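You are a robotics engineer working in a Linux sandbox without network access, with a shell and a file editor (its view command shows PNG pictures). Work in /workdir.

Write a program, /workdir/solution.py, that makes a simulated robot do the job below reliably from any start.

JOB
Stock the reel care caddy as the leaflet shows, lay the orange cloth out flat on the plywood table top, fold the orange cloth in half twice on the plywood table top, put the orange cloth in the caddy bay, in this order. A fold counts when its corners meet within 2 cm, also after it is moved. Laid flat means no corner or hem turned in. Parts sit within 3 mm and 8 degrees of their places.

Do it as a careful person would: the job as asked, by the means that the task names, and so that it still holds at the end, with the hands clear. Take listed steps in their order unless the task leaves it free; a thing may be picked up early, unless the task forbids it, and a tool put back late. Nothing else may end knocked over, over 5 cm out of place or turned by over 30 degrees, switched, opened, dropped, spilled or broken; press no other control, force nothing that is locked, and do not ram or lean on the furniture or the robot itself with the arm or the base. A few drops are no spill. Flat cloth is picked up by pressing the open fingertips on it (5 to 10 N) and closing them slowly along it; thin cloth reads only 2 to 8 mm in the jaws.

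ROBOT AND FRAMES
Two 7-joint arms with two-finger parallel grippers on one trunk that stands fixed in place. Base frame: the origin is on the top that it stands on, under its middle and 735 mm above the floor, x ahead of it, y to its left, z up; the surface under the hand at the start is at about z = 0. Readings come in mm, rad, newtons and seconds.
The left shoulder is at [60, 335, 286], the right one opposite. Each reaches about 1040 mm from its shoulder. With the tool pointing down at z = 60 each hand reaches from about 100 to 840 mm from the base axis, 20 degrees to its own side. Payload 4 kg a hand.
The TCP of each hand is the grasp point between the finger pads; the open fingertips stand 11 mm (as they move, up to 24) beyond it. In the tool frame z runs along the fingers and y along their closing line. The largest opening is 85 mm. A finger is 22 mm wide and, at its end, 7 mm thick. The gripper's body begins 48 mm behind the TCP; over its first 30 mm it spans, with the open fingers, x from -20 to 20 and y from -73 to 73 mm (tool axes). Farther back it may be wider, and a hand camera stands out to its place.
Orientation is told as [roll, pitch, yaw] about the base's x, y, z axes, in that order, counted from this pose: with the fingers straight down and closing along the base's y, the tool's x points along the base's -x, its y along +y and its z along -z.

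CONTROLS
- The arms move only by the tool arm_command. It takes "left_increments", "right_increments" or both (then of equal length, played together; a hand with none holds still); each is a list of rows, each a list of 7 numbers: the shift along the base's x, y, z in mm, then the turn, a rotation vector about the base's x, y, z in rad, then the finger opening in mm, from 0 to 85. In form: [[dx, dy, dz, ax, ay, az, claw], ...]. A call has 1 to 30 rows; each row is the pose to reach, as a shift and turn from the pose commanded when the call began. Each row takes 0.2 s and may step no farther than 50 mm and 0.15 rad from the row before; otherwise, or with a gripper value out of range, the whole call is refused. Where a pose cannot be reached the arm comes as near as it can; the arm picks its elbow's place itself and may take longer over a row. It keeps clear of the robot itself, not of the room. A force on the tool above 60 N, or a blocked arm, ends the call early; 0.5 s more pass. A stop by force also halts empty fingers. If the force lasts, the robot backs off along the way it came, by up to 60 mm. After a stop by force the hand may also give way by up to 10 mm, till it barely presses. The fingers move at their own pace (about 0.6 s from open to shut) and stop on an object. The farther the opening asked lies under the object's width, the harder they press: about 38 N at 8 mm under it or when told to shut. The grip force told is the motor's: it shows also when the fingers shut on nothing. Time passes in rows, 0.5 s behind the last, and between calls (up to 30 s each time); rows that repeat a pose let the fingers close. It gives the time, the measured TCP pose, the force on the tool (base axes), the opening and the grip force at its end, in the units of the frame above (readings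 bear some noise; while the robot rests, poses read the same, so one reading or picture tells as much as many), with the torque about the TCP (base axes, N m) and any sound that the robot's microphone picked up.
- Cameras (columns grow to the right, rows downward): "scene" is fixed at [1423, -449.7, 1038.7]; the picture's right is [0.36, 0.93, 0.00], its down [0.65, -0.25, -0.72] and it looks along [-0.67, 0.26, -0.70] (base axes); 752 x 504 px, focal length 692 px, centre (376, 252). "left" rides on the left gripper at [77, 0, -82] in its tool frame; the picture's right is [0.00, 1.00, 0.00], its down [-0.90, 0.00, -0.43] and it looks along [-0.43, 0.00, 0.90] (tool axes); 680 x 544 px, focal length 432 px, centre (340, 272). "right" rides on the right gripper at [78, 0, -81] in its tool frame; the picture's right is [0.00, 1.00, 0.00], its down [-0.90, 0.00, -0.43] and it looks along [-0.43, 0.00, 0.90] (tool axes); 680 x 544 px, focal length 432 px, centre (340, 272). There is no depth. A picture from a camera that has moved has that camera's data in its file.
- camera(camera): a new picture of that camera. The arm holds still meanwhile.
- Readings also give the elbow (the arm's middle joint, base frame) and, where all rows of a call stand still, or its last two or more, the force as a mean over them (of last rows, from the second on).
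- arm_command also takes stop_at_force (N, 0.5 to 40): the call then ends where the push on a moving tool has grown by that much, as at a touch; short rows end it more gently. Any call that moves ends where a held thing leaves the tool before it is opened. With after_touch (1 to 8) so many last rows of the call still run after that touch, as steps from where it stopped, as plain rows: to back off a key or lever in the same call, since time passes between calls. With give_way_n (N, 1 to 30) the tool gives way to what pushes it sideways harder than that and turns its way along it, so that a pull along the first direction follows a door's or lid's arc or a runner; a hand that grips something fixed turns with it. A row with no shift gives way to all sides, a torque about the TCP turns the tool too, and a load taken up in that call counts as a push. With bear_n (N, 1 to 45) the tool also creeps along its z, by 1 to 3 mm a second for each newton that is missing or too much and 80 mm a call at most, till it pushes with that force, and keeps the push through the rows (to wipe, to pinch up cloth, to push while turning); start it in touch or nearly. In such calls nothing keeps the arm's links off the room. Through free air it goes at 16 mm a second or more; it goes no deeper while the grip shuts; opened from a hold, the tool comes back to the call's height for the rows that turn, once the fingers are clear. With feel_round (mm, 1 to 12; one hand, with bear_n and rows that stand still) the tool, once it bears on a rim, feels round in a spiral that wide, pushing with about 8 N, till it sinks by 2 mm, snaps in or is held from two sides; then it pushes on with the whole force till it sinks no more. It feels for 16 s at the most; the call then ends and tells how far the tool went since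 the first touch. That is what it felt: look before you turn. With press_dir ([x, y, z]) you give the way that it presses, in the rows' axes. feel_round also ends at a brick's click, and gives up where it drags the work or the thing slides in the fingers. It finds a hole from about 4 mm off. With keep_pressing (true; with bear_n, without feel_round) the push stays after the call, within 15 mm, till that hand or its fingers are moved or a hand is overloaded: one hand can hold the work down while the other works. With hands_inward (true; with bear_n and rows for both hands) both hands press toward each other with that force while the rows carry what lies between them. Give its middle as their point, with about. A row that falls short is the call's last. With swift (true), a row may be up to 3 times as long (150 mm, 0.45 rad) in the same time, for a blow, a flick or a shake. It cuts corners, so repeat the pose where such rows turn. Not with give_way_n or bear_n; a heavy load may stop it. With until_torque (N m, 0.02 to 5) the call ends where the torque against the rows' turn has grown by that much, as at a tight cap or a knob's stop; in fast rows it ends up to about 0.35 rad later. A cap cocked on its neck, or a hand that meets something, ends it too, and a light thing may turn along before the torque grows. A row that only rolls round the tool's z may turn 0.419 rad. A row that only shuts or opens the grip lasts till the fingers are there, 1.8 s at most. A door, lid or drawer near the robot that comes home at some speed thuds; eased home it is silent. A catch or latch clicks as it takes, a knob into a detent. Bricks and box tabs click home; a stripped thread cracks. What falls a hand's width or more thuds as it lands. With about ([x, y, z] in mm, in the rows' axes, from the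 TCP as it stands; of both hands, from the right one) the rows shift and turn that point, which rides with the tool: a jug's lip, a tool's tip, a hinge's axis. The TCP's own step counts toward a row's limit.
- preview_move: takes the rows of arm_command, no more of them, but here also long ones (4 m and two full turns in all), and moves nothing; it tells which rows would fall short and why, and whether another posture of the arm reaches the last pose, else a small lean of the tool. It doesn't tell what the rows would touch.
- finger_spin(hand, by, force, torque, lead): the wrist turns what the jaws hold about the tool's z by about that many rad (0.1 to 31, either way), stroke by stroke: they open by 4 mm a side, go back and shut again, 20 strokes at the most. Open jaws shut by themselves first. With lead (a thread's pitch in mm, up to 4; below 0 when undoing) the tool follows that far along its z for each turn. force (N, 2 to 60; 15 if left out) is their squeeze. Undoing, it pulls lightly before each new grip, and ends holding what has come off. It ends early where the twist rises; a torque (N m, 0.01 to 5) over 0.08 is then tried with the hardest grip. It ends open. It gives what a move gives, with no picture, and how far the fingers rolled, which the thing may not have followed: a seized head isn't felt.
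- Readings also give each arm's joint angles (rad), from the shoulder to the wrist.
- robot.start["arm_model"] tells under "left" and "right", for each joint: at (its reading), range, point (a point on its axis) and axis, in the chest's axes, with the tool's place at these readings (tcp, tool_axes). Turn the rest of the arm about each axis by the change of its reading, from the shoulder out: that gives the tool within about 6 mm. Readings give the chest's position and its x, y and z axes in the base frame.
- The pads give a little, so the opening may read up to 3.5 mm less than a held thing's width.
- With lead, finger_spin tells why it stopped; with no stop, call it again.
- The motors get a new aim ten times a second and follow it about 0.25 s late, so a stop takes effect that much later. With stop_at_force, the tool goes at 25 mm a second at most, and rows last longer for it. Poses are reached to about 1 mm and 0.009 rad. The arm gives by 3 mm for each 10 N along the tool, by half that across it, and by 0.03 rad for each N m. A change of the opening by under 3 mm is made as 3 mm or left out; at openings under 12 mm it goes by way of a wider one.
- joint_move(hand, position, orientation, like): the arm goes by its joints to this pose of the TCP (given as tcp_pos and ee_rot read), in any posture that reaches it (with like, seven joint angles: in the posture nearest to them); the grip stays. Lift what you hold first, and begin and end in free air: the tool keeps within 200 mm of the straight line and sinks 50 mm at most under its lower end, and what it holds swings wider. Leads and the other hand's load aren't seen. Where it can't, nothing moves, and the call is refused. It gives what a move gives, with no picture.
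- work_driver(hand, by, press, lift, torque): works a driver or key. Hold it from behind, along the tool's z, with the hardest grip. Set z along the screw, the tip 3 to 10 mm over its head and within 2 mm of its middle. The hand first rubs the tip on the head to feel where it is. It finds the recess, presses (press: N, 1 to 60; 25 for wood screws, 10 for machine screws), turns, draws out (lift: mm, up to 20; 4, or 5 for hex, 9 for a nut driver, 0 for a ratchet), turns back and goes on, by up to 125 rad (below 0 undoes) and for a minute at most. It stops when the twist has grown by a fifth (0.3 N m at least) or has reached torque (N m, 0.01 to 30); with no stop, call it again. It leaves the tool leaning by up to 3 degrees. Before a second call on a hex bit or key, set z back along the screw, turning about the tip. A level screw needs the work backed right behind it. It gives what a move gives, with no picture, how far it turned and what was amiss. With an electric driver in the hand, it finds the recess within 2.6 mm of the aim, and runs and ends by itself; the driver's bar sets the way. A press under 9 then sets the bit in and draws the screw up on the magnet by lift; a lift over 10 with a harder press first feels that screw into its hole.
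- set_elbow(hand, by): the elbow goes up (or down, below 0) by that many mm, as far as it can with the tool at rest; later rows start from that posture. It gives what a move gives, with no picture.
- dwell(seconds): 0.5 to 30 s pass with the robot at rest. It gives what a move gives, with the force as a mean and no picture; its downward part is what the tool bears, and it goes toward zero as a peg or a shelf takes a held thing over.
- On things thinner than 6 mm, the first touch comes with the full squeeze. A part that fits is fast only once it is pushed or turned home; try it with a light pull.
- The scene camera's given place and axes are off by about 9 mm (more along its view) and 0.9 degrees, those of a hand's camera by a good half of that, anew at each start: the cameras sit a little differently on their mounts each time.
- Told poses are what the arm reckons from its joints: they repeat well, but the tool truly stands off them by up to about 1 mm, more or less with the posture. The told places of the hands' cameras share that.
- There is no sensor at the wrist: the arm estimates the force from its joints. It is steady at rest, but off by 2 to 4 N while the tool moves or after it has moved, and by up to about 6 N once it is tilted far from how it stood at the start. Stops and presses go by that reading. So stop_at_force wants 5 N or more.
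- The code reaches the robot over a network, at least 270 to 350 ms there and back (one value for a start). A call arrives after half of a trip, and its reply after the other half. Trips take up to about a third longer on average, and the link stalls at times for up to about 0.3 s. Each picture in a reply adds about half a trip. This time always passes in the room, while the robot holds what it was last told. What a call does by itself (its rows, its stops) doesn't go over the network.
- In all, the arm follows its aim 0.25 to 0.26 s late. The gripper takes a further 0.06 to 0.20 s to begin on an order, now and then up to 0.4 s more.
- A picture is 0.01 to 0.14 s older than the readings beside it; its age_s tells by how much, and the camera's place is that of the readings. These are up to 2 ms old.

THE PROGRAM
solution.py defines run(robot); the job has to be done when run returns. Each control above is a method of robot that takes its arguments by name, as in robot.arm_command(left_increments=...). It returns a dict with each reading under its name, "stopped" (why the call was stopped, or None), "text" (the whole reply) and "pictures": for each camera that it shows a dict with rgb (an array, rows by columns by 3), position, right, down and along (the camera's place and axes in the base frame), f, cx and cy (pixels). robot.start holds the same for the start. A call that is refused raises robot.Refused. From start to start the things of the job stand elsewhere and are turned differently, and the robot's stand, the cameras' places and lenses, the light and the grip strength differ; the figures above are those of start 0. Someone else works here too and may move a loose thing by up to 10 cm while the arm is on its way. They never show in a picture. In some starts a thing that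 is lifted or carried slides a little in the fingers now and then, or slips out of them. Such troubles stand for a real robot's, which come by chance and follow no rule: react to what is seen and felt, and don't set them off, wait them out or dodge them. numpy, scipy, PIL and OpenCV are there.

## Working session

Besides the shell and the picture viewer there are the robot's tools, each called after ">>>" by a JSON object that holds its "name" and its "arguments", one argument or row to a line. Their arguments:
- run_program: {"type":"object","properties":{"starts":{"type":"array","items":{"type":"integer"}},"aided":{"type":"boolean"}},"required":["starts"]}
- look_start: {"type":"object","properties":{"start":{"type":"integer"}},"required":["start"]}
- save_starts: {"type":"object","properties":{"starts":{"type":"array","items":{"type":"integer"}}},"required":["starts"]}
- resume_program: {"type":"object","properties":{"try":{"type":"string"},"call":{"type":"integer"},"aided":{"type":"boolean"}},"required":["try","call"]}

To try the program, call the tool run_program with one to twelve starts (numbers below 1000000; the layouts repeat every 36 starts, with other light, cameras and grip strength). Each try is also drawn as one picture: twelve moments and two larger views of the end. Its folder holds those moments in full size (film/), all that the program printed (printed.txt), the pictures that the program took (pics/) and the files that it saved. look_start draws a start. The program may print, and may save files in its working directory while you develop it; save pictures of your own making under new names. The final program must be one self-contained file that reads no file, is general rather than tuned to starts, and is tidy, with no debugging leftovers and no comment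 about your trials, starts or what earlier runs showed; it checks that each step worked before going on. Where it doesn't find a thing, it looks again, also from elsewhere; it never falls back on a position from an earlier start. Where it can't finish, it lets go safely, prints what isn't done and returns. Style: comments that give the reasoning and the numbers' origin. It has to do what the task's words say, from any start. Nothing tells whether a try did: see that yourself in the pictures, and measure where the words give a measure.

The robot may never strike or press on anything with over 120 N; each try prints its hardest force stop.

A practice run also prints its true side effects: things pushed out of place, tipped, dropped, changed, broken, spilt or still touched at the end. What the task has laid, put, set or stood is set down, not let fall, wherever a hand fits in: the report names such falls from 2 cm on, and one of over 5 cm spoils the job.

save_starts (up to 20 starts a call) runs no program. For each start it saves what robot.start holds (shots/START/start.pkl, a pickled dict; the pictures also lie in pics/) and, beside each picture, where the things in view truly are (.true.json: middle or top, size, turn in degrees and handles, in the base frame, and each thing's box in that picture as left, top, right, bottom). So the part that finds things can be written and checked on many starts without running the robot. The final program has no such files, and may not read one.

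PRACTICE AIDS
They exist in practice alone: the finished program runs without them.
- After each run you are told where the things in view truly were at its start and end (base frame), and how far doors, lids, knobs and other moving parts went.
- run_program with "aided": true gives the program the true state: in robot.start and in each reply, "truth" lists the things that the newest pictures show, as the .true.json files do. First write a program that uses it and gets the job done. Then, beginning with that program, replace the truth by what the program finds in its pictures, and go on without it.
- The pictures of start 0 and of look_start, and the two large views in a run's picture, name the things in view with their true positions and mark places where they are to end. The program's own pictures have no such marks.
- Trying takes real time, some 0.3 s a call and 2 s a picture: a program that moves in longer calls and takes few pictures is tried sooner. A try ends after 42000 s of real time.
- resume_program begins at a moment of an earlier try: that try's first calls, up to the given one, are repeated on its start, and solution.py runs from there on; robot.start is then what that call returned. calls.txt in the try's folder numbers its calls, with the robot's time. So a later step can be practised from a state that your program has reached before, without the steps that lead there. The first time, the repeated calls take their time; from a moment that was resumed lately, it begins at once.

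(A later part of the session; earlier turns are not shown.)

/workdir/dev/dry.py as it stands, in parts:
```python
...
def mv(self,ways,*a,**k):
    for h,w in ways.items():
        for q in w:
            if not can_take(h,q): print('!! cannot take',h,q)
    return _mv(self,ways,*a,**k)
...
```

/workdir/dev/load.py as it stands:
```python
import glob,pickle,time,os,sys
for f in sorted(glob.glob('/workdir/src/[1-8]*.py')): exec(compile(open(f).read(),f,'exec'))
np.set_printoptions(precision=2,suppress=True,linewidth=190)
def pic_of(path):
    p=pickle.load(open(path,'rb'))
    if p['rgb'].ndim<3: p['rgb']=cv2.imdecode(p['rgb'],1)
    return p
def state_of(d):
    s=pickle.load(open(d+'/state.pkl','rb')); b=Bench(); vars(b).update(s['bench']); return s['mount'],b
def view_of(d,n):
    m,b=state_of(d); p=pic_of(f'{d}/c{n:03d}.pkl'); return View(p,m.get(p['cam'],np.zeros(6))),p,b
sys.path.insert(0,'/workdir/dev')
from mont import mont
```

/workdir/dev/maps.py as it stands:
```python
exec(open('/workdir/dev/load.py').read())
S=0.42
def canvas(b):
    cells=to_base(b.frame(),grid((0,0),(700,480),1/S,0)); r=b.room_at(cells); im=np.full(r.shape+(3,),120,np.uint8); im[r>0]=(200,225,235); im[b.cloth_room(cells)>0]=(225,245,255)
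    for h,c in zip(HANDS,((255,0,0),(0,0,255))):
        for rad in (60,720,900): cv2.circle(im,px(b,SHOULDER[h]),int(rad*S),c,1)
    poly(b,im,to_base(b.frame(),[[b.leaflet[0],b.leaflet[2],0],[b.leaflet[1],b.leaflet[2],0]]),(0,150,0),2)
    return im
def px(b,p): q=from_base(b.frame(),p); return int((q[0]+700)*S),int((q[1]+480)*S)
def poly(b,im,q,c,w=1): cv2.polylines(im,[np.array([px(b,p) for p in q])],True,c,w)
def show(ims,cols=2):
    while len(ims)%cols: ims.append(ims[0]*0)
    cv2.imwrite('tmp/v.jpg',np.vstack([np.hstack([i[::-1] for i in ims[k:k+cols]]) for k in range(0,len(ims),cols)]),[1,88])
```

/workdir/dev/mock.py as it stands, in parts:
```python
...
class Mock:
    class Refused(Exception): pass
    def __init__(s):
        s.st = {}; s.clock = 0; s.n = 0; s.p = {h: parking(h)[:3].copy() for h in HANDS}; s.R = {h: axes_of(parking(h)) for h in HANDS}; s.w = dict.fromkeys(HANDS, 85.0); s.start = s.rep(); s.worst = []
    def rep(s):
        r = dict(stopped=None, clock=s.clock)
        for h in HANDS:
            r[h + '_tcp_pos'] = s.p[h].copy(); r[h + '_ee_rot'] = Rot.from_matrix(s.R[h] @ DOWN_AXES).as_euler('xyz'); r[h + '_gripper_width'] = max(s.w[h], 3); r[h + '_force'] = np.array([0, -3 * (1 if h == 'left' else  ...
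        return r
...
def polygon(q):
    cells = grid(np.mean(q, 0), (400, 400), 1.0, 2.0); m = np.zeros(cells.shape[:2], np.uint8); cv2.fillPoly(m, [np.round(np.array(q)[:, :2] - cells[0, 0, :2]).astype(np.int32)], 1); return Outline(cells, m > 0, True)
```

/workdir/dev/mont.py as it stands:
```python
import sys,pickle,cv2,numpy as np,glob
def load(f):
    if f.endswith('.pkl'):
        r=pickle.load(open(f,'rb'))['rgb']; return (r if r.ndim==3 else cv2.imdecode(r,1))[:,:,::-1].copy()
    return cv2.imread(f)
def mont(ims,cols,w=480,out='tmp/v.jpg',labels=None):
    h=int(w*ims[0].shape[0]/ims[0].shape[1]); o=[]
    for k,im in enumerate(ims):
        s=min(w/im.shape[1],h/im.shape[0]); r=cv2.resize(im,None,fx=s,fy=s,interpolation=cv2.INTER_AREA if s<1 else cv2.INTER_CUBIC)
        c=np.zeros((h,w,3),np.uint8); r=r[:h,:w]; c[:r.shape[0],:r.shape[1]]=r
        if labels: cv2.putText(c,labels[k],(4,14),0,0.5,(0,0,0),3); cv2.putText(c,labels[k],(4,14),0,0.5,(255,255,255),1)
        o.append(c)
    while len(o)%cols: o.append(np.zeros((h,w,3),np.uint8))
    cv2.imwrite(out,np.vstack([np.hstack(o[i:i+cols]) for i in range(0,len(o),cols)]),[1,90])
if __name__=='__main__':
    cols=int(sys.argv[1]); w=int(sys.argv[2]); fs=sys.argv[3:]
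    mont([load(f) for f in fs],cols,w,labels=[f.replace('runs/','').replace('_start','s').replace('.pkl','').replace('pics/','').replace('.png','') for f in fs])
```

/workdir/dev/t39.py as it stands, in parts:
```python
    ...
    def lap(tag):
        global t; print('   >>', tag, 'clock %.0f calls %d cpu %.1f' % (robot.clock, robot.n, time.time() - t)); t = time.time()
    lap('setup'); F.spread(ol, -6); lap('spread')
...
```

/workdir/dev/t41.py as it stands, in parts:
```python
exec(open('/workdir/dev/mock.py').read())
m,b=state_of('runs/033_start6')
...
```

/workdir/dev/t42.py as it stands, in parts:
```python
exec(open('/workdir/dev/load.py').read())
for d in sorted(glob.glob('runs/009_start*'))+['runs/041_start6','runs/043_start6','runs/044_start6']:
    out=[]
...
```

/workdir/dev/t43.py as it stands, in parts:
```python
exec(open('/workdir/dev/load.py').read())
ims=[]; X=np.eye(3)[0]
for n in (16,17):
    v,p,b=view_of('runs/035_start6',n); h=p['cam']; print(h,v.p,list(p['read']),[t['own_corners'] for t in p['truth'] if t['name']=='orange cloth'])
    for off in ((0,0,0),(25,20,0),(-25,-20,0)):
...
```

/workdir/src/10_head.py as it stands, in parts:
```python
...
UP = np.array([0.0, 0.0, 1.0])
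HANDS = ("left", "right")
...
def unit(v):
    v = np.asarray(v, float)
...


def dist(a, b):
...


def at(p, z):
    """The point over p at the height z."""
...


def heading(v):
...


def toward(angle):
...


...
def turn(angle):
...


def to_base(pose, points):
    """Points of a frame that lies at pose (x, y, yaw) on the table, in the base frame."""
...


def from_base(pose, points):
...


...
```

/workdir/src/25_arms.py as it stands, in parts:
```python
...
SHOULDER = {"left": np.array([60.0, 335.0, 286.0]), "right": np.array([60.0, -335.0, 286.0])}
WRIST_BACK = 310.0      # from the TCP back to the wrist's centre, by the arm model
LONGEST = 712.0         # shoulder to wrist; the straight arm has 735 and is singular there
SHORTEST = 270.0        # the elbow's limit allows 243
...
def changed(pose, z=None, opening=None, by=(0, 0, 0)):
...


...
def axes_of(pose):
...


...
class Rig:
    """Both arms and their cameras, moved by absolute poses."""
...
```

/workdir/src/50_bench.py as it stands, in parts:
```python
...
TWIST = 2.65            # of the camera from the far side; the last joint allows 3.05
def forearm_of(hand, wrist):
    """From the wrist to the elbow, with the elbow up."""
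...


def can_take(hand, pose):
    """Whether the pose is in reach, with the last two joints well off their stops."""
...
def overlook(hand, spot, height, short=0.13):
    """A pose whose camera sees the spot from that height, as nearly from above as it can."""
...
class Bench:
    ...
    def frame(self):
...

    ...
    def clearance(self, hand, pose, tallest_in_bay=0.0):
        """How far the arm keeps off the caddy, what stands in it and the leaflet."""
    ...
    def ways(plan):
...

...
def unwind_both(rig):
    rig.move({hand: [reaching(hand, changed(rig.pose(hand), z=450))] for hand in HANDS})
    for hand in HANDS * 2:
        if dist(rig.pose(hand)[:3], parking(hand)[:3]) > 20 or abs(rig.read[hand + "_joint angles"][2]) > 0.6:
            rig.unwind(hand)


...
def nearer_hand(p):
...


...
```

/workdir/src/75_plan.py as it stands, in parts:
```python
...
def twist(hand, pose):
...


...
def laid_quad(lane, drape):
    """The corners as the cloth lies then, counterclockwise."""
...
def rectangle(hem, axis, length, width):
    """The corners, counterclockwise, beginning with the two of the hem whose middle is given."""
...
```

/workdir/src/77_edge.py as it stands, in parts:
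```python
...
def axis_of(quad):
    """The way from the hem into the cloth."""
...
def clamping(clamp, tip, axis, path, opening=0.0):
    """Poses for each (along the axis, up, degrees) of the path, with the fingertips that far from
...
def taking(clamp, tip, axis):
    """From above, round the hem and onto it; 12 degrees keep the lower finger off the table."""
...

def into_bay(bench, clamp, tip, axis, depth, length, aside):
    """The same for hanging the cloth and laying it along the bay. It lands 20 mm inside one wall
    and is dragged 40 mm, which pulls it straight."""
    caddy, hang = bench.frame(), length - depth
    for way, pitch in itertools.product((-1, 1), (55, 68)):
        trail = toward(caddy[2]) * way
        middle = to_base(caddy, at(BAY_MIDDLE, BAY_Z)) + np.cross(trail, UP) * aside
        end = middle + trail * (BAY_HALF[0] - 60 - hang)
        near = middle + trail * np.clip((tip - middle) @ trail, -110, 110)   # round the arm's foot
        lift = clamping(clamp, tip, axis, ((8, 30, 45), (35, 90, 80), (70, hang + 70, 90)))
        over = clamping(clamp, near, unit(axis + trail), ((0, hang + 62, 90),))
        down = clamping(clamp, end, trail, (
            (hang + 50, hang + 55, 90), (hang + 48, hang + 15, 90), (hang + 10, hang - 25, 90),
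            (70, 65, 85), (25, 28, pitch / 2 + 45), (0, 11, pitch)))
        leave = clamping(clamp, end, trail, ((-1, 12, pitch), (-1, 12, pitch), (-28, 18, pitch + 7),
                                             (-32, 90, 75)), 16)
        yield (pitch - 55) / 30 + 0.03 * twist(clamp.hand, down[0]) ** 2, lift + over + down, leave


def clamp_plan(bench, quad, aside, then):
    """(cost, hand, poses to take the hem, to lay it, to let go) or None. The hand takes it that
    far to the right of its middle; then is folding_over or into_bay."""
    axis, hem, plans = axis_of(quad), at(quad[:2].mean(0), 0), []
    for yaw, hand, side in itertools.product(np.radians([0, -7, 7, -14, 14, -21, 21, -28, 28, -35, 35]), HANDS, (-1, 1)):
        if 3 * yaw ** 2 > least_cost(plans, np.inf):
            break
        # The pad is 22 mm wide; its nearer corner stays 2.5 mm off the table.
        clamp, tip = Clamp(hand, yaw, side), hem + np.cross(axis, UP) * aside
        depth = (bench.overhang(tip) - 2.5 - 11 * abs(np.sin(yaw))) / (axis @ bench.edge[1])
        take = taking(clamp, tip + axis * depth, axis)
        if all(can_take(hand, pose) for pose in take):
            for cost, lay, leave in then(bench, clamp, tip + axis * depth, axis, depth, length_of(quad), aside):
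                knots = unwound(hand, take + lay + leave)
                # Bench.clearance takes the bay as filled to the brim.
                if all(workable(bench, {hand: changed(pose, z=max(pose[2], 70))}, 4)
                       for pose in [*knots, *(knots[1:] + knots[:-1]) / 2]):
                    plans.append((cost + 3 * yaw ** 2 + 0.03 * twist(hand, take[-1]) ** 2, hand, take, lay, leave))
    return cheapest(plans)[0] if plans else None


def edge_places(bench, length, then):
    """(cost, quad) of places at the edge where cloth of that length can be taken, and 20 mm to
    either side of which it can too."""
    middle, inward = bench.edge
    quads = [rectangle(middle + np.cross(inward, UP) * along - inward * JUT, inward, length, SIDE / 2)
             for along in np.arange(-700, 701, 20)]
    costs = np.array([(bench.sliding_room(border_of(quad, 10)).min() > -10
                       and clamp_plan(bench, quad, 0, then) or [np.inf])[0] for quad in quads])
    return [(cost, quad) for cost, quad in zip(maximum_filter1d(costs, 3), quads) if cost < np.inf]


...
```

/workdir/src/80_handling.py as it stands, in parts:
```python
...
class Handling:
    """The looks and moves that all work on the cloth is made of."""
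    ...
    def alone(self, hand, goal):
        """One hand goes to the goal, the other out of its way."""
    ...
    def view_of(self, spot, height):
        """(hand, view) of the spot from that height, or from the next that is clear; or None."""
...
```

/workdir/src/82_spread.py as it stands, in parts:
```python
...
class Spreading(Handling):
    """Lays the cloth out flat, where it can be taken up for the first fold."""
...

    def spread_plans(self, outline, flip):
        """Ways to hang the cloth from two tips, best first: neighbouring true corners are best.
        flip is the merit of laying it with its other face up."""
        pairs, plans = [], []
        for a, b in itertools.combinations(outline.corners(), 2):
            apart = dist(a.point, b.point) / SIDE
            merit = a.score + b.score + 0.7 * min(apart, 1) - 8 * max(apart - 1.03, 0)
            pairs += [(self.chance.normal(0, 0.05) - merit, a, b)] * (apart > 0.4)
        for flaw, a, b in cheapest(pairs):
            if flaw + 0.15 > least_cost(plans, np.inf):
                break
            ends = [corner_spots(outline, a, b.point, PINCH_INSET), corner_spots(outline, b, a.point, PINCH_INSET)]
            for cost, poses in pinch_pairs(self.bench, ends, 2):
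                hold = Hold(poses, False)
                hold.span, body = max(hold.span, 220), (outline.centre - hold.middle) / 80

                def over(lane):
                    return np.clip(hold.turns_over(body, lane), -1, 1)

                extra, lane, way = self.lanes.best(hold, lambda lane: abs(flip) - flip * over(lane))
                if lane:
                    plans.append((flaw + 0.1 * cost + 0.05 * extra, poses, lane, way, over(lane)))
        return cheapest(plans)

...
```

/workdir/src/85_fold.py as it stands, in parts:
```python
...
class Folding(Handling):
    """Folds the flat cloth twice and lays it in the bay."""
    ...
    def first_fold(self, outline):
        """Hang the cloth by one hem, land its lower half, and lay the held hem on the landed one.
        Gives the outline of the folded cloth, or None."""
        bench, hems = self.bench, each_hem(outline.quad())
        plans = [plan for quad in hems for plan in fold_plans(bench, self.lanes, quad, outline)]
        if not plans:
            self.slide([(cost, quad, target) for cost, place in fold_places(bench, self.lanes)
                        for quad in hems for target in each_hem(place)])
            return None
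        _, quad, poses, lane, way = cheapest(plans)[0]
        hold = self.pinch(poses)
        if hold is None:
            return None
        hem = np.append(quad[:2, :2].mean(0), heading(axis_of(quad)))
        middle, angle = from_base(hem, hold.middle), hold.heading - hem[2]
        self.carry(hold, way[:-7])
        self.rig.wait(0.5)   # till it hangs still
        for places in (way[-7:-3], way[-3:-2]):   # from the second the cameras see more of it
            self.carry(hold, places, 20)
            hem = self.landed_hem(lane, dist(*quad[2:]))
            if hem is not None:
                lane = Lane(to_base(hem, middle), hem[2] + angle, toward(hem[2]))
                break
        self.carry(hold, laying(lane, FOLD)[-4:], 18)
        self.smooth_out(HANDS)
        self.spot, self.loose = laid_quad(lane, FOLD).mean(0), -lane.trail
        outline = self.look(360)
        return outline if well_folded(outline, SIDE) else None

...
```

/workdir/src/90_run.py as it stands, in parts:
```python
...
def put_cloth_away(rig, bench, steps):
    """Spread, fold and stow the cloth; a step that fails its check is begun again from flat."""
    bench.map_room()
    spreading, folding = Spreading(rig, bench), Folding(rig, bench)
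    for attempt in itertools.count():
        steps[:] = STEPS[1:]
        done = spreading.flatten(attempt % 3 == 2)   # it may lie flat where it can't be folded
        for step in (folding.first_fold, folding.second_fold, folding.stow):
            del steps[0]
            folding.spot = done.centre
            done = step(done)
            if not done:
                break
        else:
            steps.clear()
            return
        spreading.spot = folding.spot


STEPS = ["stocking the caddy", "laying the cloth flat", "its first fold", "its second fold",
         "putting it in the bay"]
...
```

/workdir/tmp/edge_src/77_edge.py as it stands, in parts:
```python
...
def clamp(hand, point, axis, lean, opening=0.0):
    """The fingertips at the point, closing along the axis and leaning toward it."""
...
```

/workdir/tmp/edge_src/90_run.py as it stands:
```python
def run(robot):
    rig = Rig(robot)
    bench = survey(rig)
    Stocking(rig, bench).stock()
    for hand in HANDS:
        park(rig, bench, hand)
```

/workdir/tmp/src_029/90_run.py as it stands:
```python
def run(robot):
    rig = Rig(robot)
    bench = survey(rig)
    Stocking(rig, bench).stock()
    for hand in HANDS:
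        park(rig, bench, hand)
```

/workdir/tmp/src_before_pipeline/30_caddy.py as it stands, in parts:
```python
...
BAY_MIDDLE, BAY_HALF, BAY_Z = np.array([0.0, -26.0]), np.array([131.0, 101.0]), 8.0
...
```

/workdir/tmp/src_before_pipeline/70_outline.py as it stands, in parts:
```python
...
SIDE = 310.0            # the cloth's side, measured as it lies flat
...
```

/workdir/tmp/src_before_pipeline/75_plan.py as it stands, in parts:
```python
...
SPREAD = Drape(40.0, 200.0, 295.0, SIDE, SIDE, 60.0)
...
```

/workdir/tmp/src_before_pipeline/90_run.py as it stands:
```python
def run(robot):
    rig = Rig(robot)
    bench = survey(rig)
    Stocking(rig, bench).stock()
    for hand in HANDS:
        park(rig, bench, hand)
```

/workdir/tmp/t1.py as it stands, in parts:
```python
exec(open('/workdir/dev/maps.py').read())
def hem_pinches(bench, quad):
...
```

View /workdir/tmp/v.jpg

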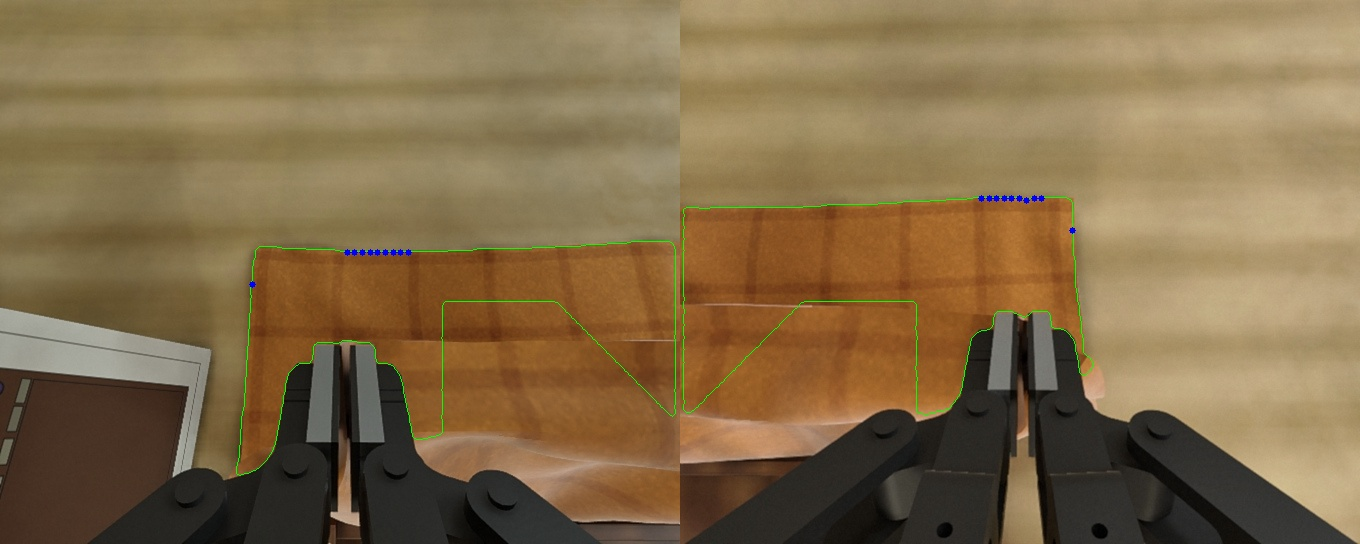

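```bash
cd /workdir; cat > dev/dry2.py <<'EOF'
"""dry2.py start...: the cloth pipeline against a mock robot and a kinematic cloth"""
exec(open('/workdir/dev/mock.py').read())
exec(open('/workdir/dev/maps.py').read().split('\n',1)[1])
exec(open('/workdir/src/90_run.py').read())
_rep=Mock.rep
def rep(s):
    r=_rep(s)
    for h in HANDS: r[h+'_elbow']=[0,0,900]; r[h+'_joint angles']=[0]*7; r[h+'_gripper_width']=max(s.w[h],4.5)
    return r
Mock.rep=rep
G={}
def draw(q,c): poly(G['b'],G['im'],q,c,1)
def timed(owner,name):
    f=owner[name] if isinstance(owner,dict) else getattr(owner,name)
    def g(*a,**k):
        t=time.process_time(); c=G['m'].clock; r=f(*a,**k); print('  %s cpu %.1f sim %.0f'%(name,time.process_time()-t,G['m'].clock-c), '-> None' if r is None and name[0]!='_' else ''); return r
    owner.__setitem__(name,g) if isinstance(owner,dict) else setattr(owner,name,g)
def view_of_(self,spot,height):
    hand=nearer_hand(spot)
    for height in range(height,601,40):
        pose=overlook(hand,spot,height,0.25)
        if pose is not None and self.bench.clearance(hand,pose)>15 and self.alone(hand,pose): return None
    print('!! no view of',spot)
Handling.view_of=view_of_
def look_at(self,spot,height): self.view_of(spot,height); return polygon(np.array([at(p,2) for p in G['q']]))
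Handling.look_at=look_at
rng=np.random.default_rng(int(os.environ.get('SEED',0)))
def jitter(q,mm,rad): c=q.mean(0); return (q-c)@turn(rng.normal(0,rad)).T+c+at(rng.normal(0,mm,2),0)
_lay=Spreading.lay
def lay(self,hold,way,lane): _lay(self,hold,way,lane); G['q']=jitter(laid_quad(lane,SPREAD),10,0.05); draw(G['q'],(0,140,255)); print('  laid',lane)
Spreading.lay=lay
def landed(self,lane,w): G['q']=jitter(laid_quad(lane,FOLD),6,0.02); draw(G['q'],(0,160,0)); print('  fold lane',lane); return np.append(G['q'][:2,:2].mean(0),heading(axis_of(G['q'])))
Folding.landed_hem=landed
_slide=Handling.slide
def slide(self,jobs):
    r=_slide(self,jobs)
    if r: G['q']=jitter(r[0],2.5,0.03); draw(G['q'],(255,0,255)); print('  slid to',r[0].mean(0),'turn %.2f'%r[1])
    return r
Handling.slide=slide
_sp=slide_plan
def slide_plan(b,jobs):
    r=_sp(b,jobs)
    if r: cv2.polylines(G['im'],[np.array([px(b,p[:3]) for p in r[1]])],False,(255,0,255),1); print('  slide',r[0],len(r[1]),'lean %.2f'%max(np.hypot(*p[4:6]) for p in r[1]))
    return r
_bf=Folding.by_the_faces
def bf(self,quads,then,th):
    r=_bf(self,quads,then,th); q=G['q']
    if r:
        G['q']=rectangle(q[:2].mean(0)+axis_of(q)*SIDE/2,axis_of(q),SIDE/2,SIDE/2) if then is folding_over else to_base(self.bench.frame(),rectangle(at(BAY_MIDDLE-[77,0],0),toward(0),155,155)); draw(G['q'],(255,0,0))
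    return r
Folding.by_the_faces=bf
_te=Folding.to_the_edge
def te(self,*a):
    r=_te(self,*a)
    if r: print('  clamp',r[1],'take',r[2][-1],'end',r[3][-1],'loose',self.loose); cv2.polylines(G['im'],[np.array([px(self.bench,p[:3]) for p in r[2]+r[3]+r[4]])],False,(0,0,0),1)
    return r
Folding.to_the_edge=te
_mv=Rig.move
def mv(self,ways,*a,**k):
    for h,w in ways.items():
        for q in w:
            if not can_take(h,q) and os.environ.get('V'): print('!! cannot take',h,q,sys._getframe(1).f_code.co_name,sys._getframe(2).f_code.co_name)
    return _mv(self,ways,*a,**k)
Rig.move=mv
for o,n in ((Spreading,'__init__'),(Folding,'__init__'),(Spreading,'spread_plans'),(Spreading,'drag'),(Spreading,'tidy'),(Folding,'first_fold'),(Folding,'second_fold'),(Folding,'stow'),(globals(),'fold_places'),(globals(),'edge_places')): timed(o,n)
PATIENCE=900; ims=[]
for s in sys.argv[1:]:
    d='runs/009_start'+s; mount,b=state_of(d); b.edge=None; print('==',s,b.frame())
    b.edge=to_base(b.frame(),(200,-400,0)),toward(b.frame()[2]+np.pi/2)
    G.update(b=b,im=canvas(b),m=Mock()); rig=Rig(G['m'])
    t=[x for x in pic_of(sorted(glob.glob(d+'/c*.pkl'))[-1])['truth'] if x['name']=='orange cloth']
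    c=to_base(b.frame(),(370,-60,0)); G['q']=jitter(rectangle(c-toward(0)*110,toward(0),220,270),30,1.0); draw(G['q'],(80,80,80))
    steps=list(STEPS)
    try: put_cloth_away(rig,b,steps)
    except Trouble as e: print('TROUBLE',e)
    print('steps left',steps,'clock %.0f'%G['m'].clock,'calls',G['m'].n); ims.append(G['im'])
show(ims)
EOF
time python3 dev/dry2.py 6 5 15 31 2>&1 | cut -c1-220
```

```text
== 6 [445.13  -2.75  -0.  ]
  __init__ cpu 0.2 sim 0 
  edge_places cpu 0.2 sim 0 
  __init__ cpu 0.4 sim 0 
  spread_plans cpu 5.9 sim 0 
  laid Lane(middle=array([ 630., -110.,    0.]), heading=np.float64(-1.5707963267948966), trail=array([ 1.,  0., -0.]))
  tidy cpu 0.3 sim 15 
  fold lane Lane(middle=array([790., -70.,   0.]), heading=np.float64(-1.5707963267948966), trail=array([-1., -0.,  0.]))
  first_fold cpu 1.1 sim 40 
  slide right 15 lean 0.00
  slid to [ 684.63 -271.19    0.  ] turn -0.03
  clamp right take [ 680.74 -431.18    6.66   -0.34    0.56    1.26   50.  ] end [ 693.75 -121.88   30.16    0.09    0.37   -0.68    0.  ] loose [ 1. -0.  0.]
  second_fold cpu 0.3 sim 43 
  edge_places cpu 1.2 sim 0 
  slide right 22 lean 0.00
  slid to [ 644.48 -348.62    0.  ] turn -1.53
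  clamp right take [ 645.51 -430.6     6.84   -0.27    0.43    1.3    50.  ] end [520.91 -21.69  38.08   1.49  -0.6    0.26   0.  ] loose [ 1.04 -0.96  0.  ]
  stow cpu 1.5 sim 59 
steps left [] clock 204 calls 62
== 5 [394.27  -2.53   0.  ]
  __init__ cpu 0.1 sim 0 
  edge_places cpu 0.2 sim 0 
  __init__ cpu 0.4 sim 0 
  spread_plans cpu 3.4 sim 0 
  laid Lane(middle=array([ 730., -270.,    0.]), heading=np.float64(0.0), trail=array([0., 1., 0.]))
  tidy cpu 0.3 sim 13 
  fold lane Lane(middle=array([750., -30.,   0.]), heading=np.float64(-1.5707963267948966), trail=array([-1., -0.,  0.]))
  first_fold cpu 1.2 sim 40 
  slide right 18 lean 0.00
  slid to [ 634.86 -270.      0.  ] turn -0.03
  clamp right take [ 646.87 -430.06    6.84   -0.17    0.3     1.33   50.  ] end [ 638.01 -124.03   30.84    0.12    0.28   -0.68    0.  ] loose [1. 0. 0.]
  second_fold cpu 0.3 sim 43 
  edge_places cpu 0.8 sim 0 
  slide right 23 lean 0.00
  slid to [ 635.03 -347.5     0.  ] turn -1.60
  clamp right take [ 639.41 -429.79    6.84   -0.22    0.36    1.32   50.  ] end [474.12 -21.16  38.08   1.5   -0.6    0.26   0.  ] loose [ 0.97 -1.03  0.  ]
  stow cpu 1.1 sim 59 
steps left [] clock 220 calls 68
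== 15 [ 313.28 -104.03   -0.79]
  __init__ cpu 0.1 sim 0 
  edge_places cpu 0.1 sim 0 
  __init__ cpu 0.3 sim 0 
  spread_plans cpu 1.1 sim 0 
  laid Lane(middle=array([ 410., -490.,    0.]), heading=np.float64(-0.7853981633974483), trail=array([ 0.71,  0.71, -0.  ]))
  tidy cpu 0.3 sim 12 
  fold_places cpu 22.4 sim 0 
  slide right 6 lean 0.00
  slid to [ 552.5  -374.23    0.  ] turn 0.23
  first_fold cpu 24.1 sim 12 -> None
  tidy cpu 0.3 sim 12 
  fold lane Lane(middle=array([ 590., -330.,    0.]), heading=np.float64(-0.5235987755982988), trail=array([-0.5 , -0.87,  0.  ]))
  first_fold cpu 0.3 sim 41 
  slide right 22 lean 0.00
  slid to [ 377.57 -548.2     0.  ] turn 1.28
  clamp right take [ 261.75 -655.75    6.99   -0.75    0.92    1.     50.  ] end [ 470.72 -429.78   31.39   -0.75   -0.47   -0.51    0.  ] loose [-0.71  0.71  0.  ]
  second_fold cpu 0.3 sim 45 
  edge_places cpu 0.4 sim 0 
  slide right 22 lean 0.00
  slid to [ 322.68 -602.91    0.  ] turn 1.53
  slide right 3 lean 0.00
  slid to [ 322.68 -602.91    0.  ] turn 0.01
  clamp right take [ 261.05 -655.02    6.99   -0.73    0.91    1.01   50.  ] end [ 341.61 -187.7    38.66    0.78   -0.43    0.43    0.  ] loose [-1.41  0.04  0.  ]
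  stow cpu 0.8 sim 72 
steps left [] clock 255 calls 84
== 31 [ 276.51 -209.03   -0.79]
  __init__ cpu 0.1 sim 0 
  edge_places cpu 0.2 sim 0 
  __init__ cpu 0.4 sim 0 
  spread_plans cpu 8.1 sim 0 
  laid Lane(middle=array([ 670., -270.,    0.]), heading=np.float64(-0.5235987755982988), trail=array([-0.5 , -0.87,  0.  ]))
  tidy cpu 0.3 sim 12 
  fold_places cpu 4.5 sim 0 
  slide right 7 lean 0.00
  slid to [ 599.88 -429.72    0.  ] turn 0.33
  first_fold cpu 4.6 sim 11 -> None
  tidy cpu 0.3 sim 12 
  fold lane Lane(middle=array([ 650., -310.,    0.]), heading=np.float64(-0.2617993877991494), trail=array([-0.26, -0.97,  0.  ]))
  first_fold cpu 0.3 sim 42 
  slide right 31 lean 0.00
  slid to [ 327.49 -638.94    0.  ] turn 1.06
  clamp right take [ 200.37 -737.9     6.84   -1.      1.19    0.68   50.  ] end [ 422.25 -521.89   30.84   -0.71   -0.3    -0.67    0.  ] loose [-0.71  0.71  0.  ]
  second_fold cpu 0.3 sim 50 
  edge_places cpu 0.9 sim 0 
  stow cpu 0.9 sim 4 
  spread_plans cpu 3.5 sim 0 
  laid Lane(middle=array([ 510., -510.,    0.]), heading=np.float64(-0.5235987755982988), trail=array([ 0.5 ,  0.87, -0.  ]))
  tidy cpu 0.3 sim 12 
  fold_places cpu 4.5 sim 0 
  slide right 6 lean 0.00
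  slid to [ 599.88 -429.72    0.  ] turn 0.18
  first_fold cpu 4.6 sim 11 -> None
  tidy cpu 0.3 sim 12 
  fold lane Lane(middle=array([ 650., -310.,    0.]), heading=np.float64(-0.2617993877991494), trail=array([-0.26, -0.97,  0.  ]))
  first_fold cpu 0.3 sim 42 
  slide right 31 lean 0.00
  slid to [ 327.49 -638.94    0.  ] turn 1.03
  clamp right take [ 194.83 -732.14    6.84   -1.02    1.2     0.65   50.  ] end [ 423.34 -520.81   30.84   -0.74   -0.32   -0.66    0.  ] loose [-0.71  0.71  0.  ]
  second_fold cpu 0.3 sim 50 
  edge_places cpu 0.9 sim 0 
  stow cpu 0.9 sim 4 
  spread_plans cpu 3.5 sim 0 
  laid Lane(middle=array([ 510., -510.,    0.]), heading=np.float64(-0.5235987755982988), trail=array([ 0.5 ,  0.87, -0.  ]))
  tidy cpu 0.3 sim 12 
  fold_places cpu 4.4 sim 0 
  slide right 6 lean 0.00
  slid to [ 599.88 -429.72    0.  ] turn 0.26
  first_fold cpu 5.2 sim 11 -> None
  spread_plans cpu 1.3 sim 0 
  laid Lane(middle=array([ 510., -510.,    0.]), heading=np.float64(-0.5235987755982988), trail=array([ 0.5 ,  0.87, -0.  ]))
  tidy cpu 0.3 sim 12 
  fold_places cpu 4.6 sim 0 
  slide right 7 lean 0.00
  slid to [ 599.88 -429.72    0.  ] turn 0.33
  first_fold cpu 5.4 sim 11 -> None
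  tidy cpu 0.3 sim 12 
  fold lane Lane(middle=array([ 650., -310.,    0.]), heading=np.float64(-0.2617993877991494), trail=array([-0.26, -0.97,  0.  ]))
  first_fold cpu 0.3 sim 42 
  slide right 31 lean 0.00
  slid to [ 341.63 -653.08    0.  ] turn 1.05
  clamp right take [ 211.74 -749.19    6.84   -1.01    1.19    0.67   50.  ] end [ 438.96 -532.12   30.84   -0.72   -0.31   -0.66    0.  ] loose [-0.71  0.71  0.  ]
  second_fold cpu 0.3 sim 50 
  edge_places cpu 0.9 sim 0 
  stow cpu 0.9 sim 4 
  spread_plans cpu 3.7 sim 0 
  laid Lane(middle=array([ 510., -510.,    0.]), heading=np.float64(-0.5235987755982988), trail=array([ 0.5 ,  0.87, -0.  ]))
  tidy cpu 0.3 sim 12 
  fold_places cpu 4.5 sim 0 
  slide right 6 lean 0.00
  slid to [ 599.88 -429.72    0.  ] turn 0.26
  first_fold cpu 5.2 sim 11 -> None
  spread_plans cpu 1.3 sim 0 
  laid Lane(middle=array([ 510., -510.,    0.]), heading=np.float64(-0.5235987755982988), trail=array([ 0.5 ,  0.87, -0.  ]))
  tidy cpu 0.3 sim 12 
  fold_places cpu 4.5 sim 0 
  slide right 7 lean 0.00
  slid to [ 599.88 -429.72    0.  ] turn 0.27
  first_fold cpu 4.6 sim 12 -> None
  tidy cpu 0.3 sim 12 
  fold lane Lane(middle=array([ 650., -310.,    0.]), heading=np.float64(-0.2617993877991494), trail=array([-0.26, -0.97,  0.  ]))
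  first_fold cpu 0.3 sim 42 
  slide right 31 lean 0.00
  slid to [ 341.63 -653.08    0.  ] turn 1.09
  clamp right take [ 213.19 -751.49    6.66   -1.08    1.26    0.56   50.  ] end [ 431.59 -530.76   30.16   -0.65   -0.19   -0.75    0.  ] loose [-0.71  0.71  0.  ]
  second_fold cpu 0.3 sim 50 
  edge_places cpu 0.9 sim 0 
  stow cpu 0.9 sim 4 
TROUBLE the cloth doesn't come to lie flat
steps left ['laying the cloth flat', 'its first fold', 'its second fold', 'putting it in the bay'] clock 935 calls 295
real	1m48.138s
user	1m47.888s
sys	0m0.460s
```

View /workdir/tmp/v.jpg

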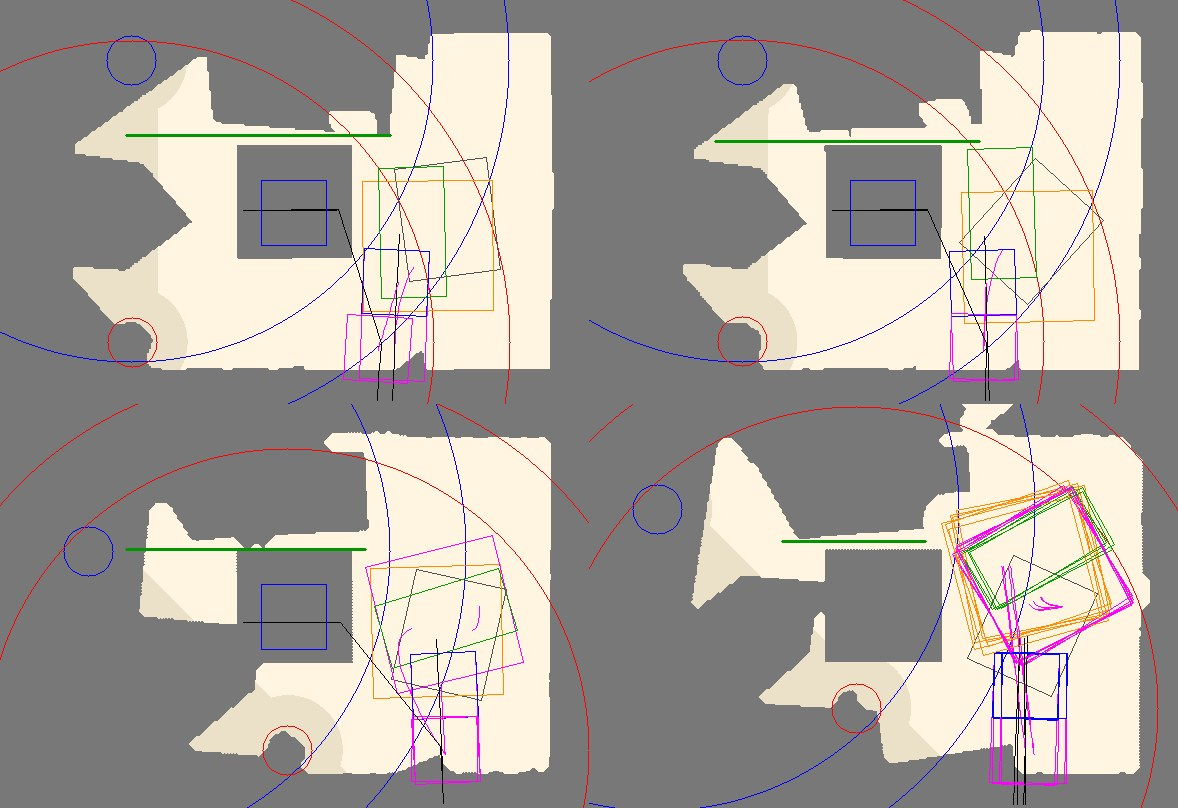

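```bash
cd /workdir; cat > dev/t44.py <<'EOF'
exec(open('/workdir/dev/load.py').read())
mount,b=state_of('runs/009_start'+sys.argv[1]); b.edge=to_base(b.frame(),(200,-400,0)),toward(b.frame()[2]+np.pi/2)
def why(hand,pose):
    f=axes_of(pose)[:,2]; w=pose[:3]-WRIST_BACK*f; d=dist(w,SHOULDER[hand]); r=''
    if d<SHORTEST: r+='s%d'%d
    if d>LONGEST+1: r+='L'
    if np.hypot(*(w-SHOULDER[hand])[:2])<=160: r+='o%d'%np.hypot(*(w-SHOULDER[hand])[:2])
    if np.hypot(*w[:2])<=150: r+='t'
    if unit(forearm_of(hand,w))@f>=0.25: r+='b%.2f'%(unit(forearm_of(hand,w))@f)
    if twist(hand,pose)>=TWIST: r+='T%.1f'%twist(hand,pose)
    c=b.clearance(hand,changed(pose,z=max(pose[2],70)))
    if c<=4: r+='c%d'%c
    return r or '.'
print(from_base(b.frame(),SHOULDER['right']),b.leaflet)
for u in (300,360,420):
  hem=to_base(b.frame(),(u,-423,0)); axis=b.edge[1]
  for yaw,side in itertools.product(np.radians([0,-14,-28,14]),(-1,1)):
    c=Clamp('right',yaw,side); tip=hem+axis*18; take=taking(c,tip,axis); tk=' '.join(why('right',p) for p in take)
    if set(tk)-set('. '): print(u,'%.2f'%yaw,side,'take',tk); continue
    for cost,lay,leave in into_bay(b,c,tip,axis,18,155,0): print(u,'%.2f'%yaw,side,' '.join(why('right',p) for p in lay+leave))
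EOF
python3 dev/t44.py 31 | head -70
```

```text
[ -64.06 -242.16  286.  ] (np.float64(-240.0), np.float64(100.0), np.float64(155.0))
300 0.00 -1 take . . b0.41 b0.31T2.7
300 0.00 1 take . . b0.41 b0.31
300 -0.24 -1 take T2.7 T2.7 T2.8 T2.9
300 -0.24 1 . . . . o146 s246o146 s208o136 s195 s250 . . . . .
300 -0.24 1 . . . . o146 s246o146 s208o136 s195 s225 . . . . .
300 -0.24 1 . . . . . . . T2.9 T3.1 tT3.0 tT3.0 tT3.0 tT2.9 T2.9
300 -0.24 1 . . . . . . . T2.9 T3.1 T3.0 T3.0 T3.0 T2.9 T2.9
300 -0.49 -1 take T2.7 T2.9 T3.0 T3.1
300 -0.49 1 . . . s248o122 s224o82 s187o80 s142o61 s131o104 s205 . . . . s264
300 -0.49 1 . . . s248o122 s224o82 s187o80 s142o61 s131o104 s176 s247 s248 s248 s243 s264
300 -0.49 1 . . . . . . . T2.9 T3.1 T2.9 T2.9 T2.9 T2.8 T2.9
300 -0.49 1 . . . . . . . T2.9 T3.1 T3.0 T3.0 T3.0 T2.9 T2.9
300 0.24 -1 take . b0.44 Lb0.61 b0.50
300 0.24 1 take . b0.44 Lb0.61 b0.50
360 0.00 -1 take T2.7 b0.32 b0.50T2.7 b0.39T2.7
360 0.00 1 take . b0.32 b0.50 b0.39
360 -0.24 -1 take T2.7 T2.8 b0.26T2.9 T2.9
360 -0.24 1 take . . b0.26 .
360 -0.49 -1 take T2.8 T3.0 T3.1 T3.1
360 -0.49 1 . . . s248o122 s224o82 s187o80 s142o61 s131o104 s205 . . . . s264
360 -0.49 1 . . . s248o122 s224o82 s187o80 s142o61 s131o104 s176 s247 s248 s248 s243 s264
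360 -0.49 1 . . . . . . . T2.9 T3.1 T2.9 T2.9 T2.9 T2.8 T2.9
360 -0.49 1 . . . . . . . T2.9 T3.1 T3.0 T3.0 T3.0 T2.9 T2.9
360 0.24 -1 take . Lb0.56 Lb0.60 Lb0.57
360 0.24 1 take . Lb0.56 Lb0.60 Lb0.57
420 0.00 -1 take T2.7 b0.42T2.7 Lb0.49T2.7 Lb0.46T2.8
420 0.00 1 take . b0.42 Lb0.49 Lb0.46
420 -0.24 -1 take T2.8 T2.9 b0.31T2.9 T3.0
420 -0.24 1 take . . b0.31 .
420 -0.49 -1 take T2.9 T3.0 T3.1 T3.1
420 -0.49 1 . . . s248o122 s224o82 s187o80 s142o61 s131o104 s205 . . . . s264
420 -0.49 1 . . . s248o122 s224o82 s187o80 s142o61 s131o104 s176 s247 s248 s248 s243 s264
420 -0.49 1 . . . . . . . T2.9 T3.1 T2.9 T2.9 T2.9 T2.8 T2.9
420 -0.49 1 . . . . . . . T2.9 T3.1 T3.0 T3.0 T3.0 T2.9 T2.9
420 0.24 -1 take T2.7 Lb0.54 Lb0.58 Lb0.56
420 0.24 1 take . Lb0.54 Lb0.58 Lb0.56
```

```bash
cd /workdir; python3 - <<'EOF'
p='/workdir/src/77_edge.py'; s=open(p).read()
a=s.index("def into_bay("); b=s.index("def clamp_plan(")
s=s[:a]+'''def into_bay(bench, clamp, tip, axis, depth, length, aside):
    """The same for hanging the cloth and laying it along the bay. It lands 20 mm inside one wall
    and is dragged 40 mm, which pulls it straight. Close to its shoulder the hand must slant."""
    caddy, hang = bench.frame(), length - depth
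    for way, (steep, pitch) in itertools.product((-1, 1), ((90, 55), (90, 68), (70, 55), (55, 55), (45, 50))):
        trail = toward(caddy[2]) * way
        middle = to_base(caddy, at(BAY_MIDDLE, BAY_Z)) + np.cross(trail, UP) * aside
        end = middle + trail * (BAY_HALF[0] - 60 - hang)
        near = middle + trail * np.clip((tip - middle) @ trail, -110, 110)   # round the arm's foot
        lift = clamping(clamp, tip, axis, ((8, 30, 45), (35, 90, 80), (70, hang + 70, 90)))
        over = clamping(clamp, near, unit(axis + trail), ((0, hang + 62, max(steep, 70)),))
        bend = (90 - steep) / 3   # from slanting fingers it hangs that far before them
        down = clamping(clamp, end, trail, (
            (hang + 50 - bend, hang + 55, steep), (hang + 48 - bend, hang + 15, steep),
            (hang + 10 - bend, hang - 25, steep), (70, 65, steep - (steep - pitch) / 7),
            (25, 28, (steep + pitch) / 2), (0, 11, pitch)))
        leave = clamping(clamp, end, trail, ((-1, 12, pitch), (-1, 12, pitch), (-28, 18, pitch + 7),
                                             (-32, 90, min(steep, 75))), 16)
        yield (pitch - steep + 35) / 30 + 0.03 * twist(clamp.hand, down[0]) ** 2, lift + over + down, leave


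'''+s[b:]
open(p,'w').write(s)
EOF
sed -i 's/for u in (300,360,420)/for u in (280,320,360)/; s/np.radians(\[0,-14,-28,14\]),(-1,1)/np.radians([-7,-14,-21]),(1,)/; s/for cost,lay,leave in into_bay(b,c,tip,axis,18,155,0)/for cost,lay,leave in list(into_bay(b,c,tip,axis,18,155,int(sys.argv[2])))[2:5]/' dev/t44.py; python3 dev/t44.py 31 0; python3 dev/t44.py 31 -13
```

```text
[ -64.06 -242.16  286.  ] (np.float64(-240.0), np.float64(100.0), np.float64(155.0))
280 -0.12 1 take . . b0.29 .
280 -0.24 1 . . . . s264o148 s232o149 s218 s243 . . . . . .
280 -0.24 1 . . . . s265 s241 s246 . . . . . . .
280 -0.24 1 . . . . . s254 . . . . . . . .
280 -0.37 1 . . . . s235o111 s201o112 s186o136 s215 s268 . . . . .
280 -0.37 1 . . . . s236 s210 s217 s261 . . . . . .
280 -0.37 1 . . . . s243 s225 s245 . . . . . . .
320 -0.12 1 take . . b0.33 .
320 -0.24 1 . . . . s264o148 s232o149 s218 s243 . . . . . .
320 -0.24 1 . . . . s265 s241 s246 . . . . . . .
320 -0.24 1 . . . . . s254 . . . . . . . .
320 -0.37 1 . . . . s235o111 s201o112 s186o136 s215 s268 . . . . .
320 -0.37 1 . . . . s236 s210 s217 s261 . . . . . .
320 -0.37 1 . . . . s243 s225 s245 . . . . . . .
360 -0.12 1 take . . b0.37 b0.28
360 -0.24 1 take . . b0.26 .
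360 -0.37 1 . . . . s235o111 s201o112 s186o136 s215 s268 . . . . .
360 -0.37 1 . . . . s236 s210 s217 s261 . . . . . .
360 -0.37 1 . . . . s243 s225 s245 . . . . . . .
[ -64.06 -242.16  286.  ] (np.float64(-240.0), np.float64(100.0), np.float64(155.0))
280 -0.12 1 take . . b0.29 .
280 -0.24 1 . . . . s257o136 s225o137 s210o158 s236 . . . . . .
280 -0.24 1 . . . . s258 s234 s239 . . . . . . .
280 -0.24 1 . . . . s265 s247 s265 . . . . . . .
280 -0.37 1 . . . . s230o100 s195o101 s179o127 s210 s263 . . . . .
280 -0.37 1 . . . . s231o157 s205o159 s212 s256 . . . . . .
280 -0.37 1 . . . . s238 s220 s240 . . . . . . .
320 -0.12 1 take . . b0.33 .
320 -0.24 1 . . . . s257o136 s225o137 s210o158 s236 . . . . . .
320 -0.24 1 . . . . s258 s234 s239 . . . . . . .
320 -0.24 1 . . . . s265 s247 s265 . . . . . . .
320 -0.37 1 . . . . s230o100 s195o101 s179o127 s210 s263 . . . . .
320 -0.37 1 . . . . s231o157 s205o159 s212 s256 . . . . . .
320 -0.37 1 . . . . s238 s220 s240 . . . . . . .
360 -0.12 1 take . . b0.37 b0.28
360 -0.24 1 take . . b0.26 .
360 -0.37 1 . . . . s230o100 s195o101 s179o127 s210 s263 . . . . .
360 -0.37 1 . . . . s231o157 s205o159 s212 s256 . . . . . .
360 -0.37 1 . . . . s238 s220 s240 . . . . . . .
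```

```bash
cd /workdir; python3 - <<'EOF'
import pickle,glob,numpy as np,re
s=pickle.load(open(sorted(glob.glob('shots/*/start.pkl'))[0],'rb'))
for j in s['arm_model']['right']['joints'] if 'joints' in s['arm_model']['right'] else s['arm_model']['right']: print(j)
mx=[]
for f in glob.glob('runs/*/log.txt'):
    for l in open(f):
        for m in re.finditer(r'q3,5,6,7 \[([^\]]*)\]',l):
            q=[float(x) for x in m.group(1).split()]; mx.append((abs(q[2]),f,l[:170]))
for m in sorted(mx)[-6:]: print(m)
EOF
```

```text
at
range
point
axis
slides
tcp
tool_axes
(2.0, 'runs/029_start15/log.txt', '  #1 1s/4r   | l [541.6 -35.3 390.1] F[ 1 -1 -1] w85.1 g0 q3,5,6,7 [ 0.  -0.   2.   2.5] ez554 | r [ 455.4 -508.8  375. ] F[ 0  0 -1] w85.1 g0 q3,5,6,7 [ 0.7 -0.2  1.6 -2')
(2.0, 'runs/029_start31/log.txt', '  #1 1s/4r   | l [535.9 -85.8 350.9] F[ 0 -1  0] w85.3 g0 q3,5,6,7 [-0.1  0.1  2.   2.4] ez516 | r [ 396.1 -485.   389.5] F[ 0  0 -2] w85.3 g0 q3,5,6,7 [ 0.6 -0.1  1.6 -2')
(2.0, 'runs/033_start1/log.txt', '  #98 311s/3970r   | l [ 279.7 -422.3  341. ] F[ 4 -4  0] w2.5 g22 q3,5,6,7 [ 0.6  0.2  0.7 -1.9] ez590 | r [ 487.9 -637.4  345.9] F[ 0  0 -2] w3.7 g23 q3,5,6,7 [-0.7  0.')
(2.0, 'runs/033_start31/log.txt', '  #1 1s/3r   | l [535.7 -85.7 351.1] F[0 0 0] w85.3 g0 q3,5,6,7 [-0.1  0.1  2.   2.4] ez516 | r [ 396.1 -485.   389. ] F[ 0  0 -2] w85.3 g0 q3,5,6,7 [ 0.6 -0.1  1.6 -2.6]')
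(2.1, 'runs/010_start7/log.txt', '  #88 246s/1762r   | l [379.4 399.9 449.5] F[0 0 2] w85.2 g0 q3,5,6,7 [-2.   0.7  2.1 -0.7] ez610\n')
(2.1, 'runs/033_start15/log.txt', '  #1 1s/3r   | l [541.4 -35.6 390.5] F[ 1 -2 -2] w85.1 g0 q3,5,6,7 [ 0.  -0.   2.1  2.5] ez553 | r [ 455.4 -508.8  375.6] F[ 1  0 -2] w85.1 g0 q3,5,6,7 [ 0.7 -0.2  1.6 -2')
```

```bash
cd /workdir; python3 - <<'EOF'
import pickle,glob,numpy as np,re
s=pickle.load(open(sorted(glob.glob('shots/*/start.pkl'))[0],'rb'))
print(s['arm_model']['right']['range'])
EOF
grep -h -A12 'at edge' runs/042_start6/log.txt | grep -v picture | cut -c1-170;  grep -h -B4 'at edge' runs/042_start6/log.txt | grep -v picture | cut -c1-170
```

```text
[[-3.05433, 3.05433], [-2.19911, 2.19911], [-3.05433, 3.05433], [0.03491, 2.53073], [-3.05433, 3.05433], [-2.04204, 2.04204], [-3.05433, 3.05433]]
```

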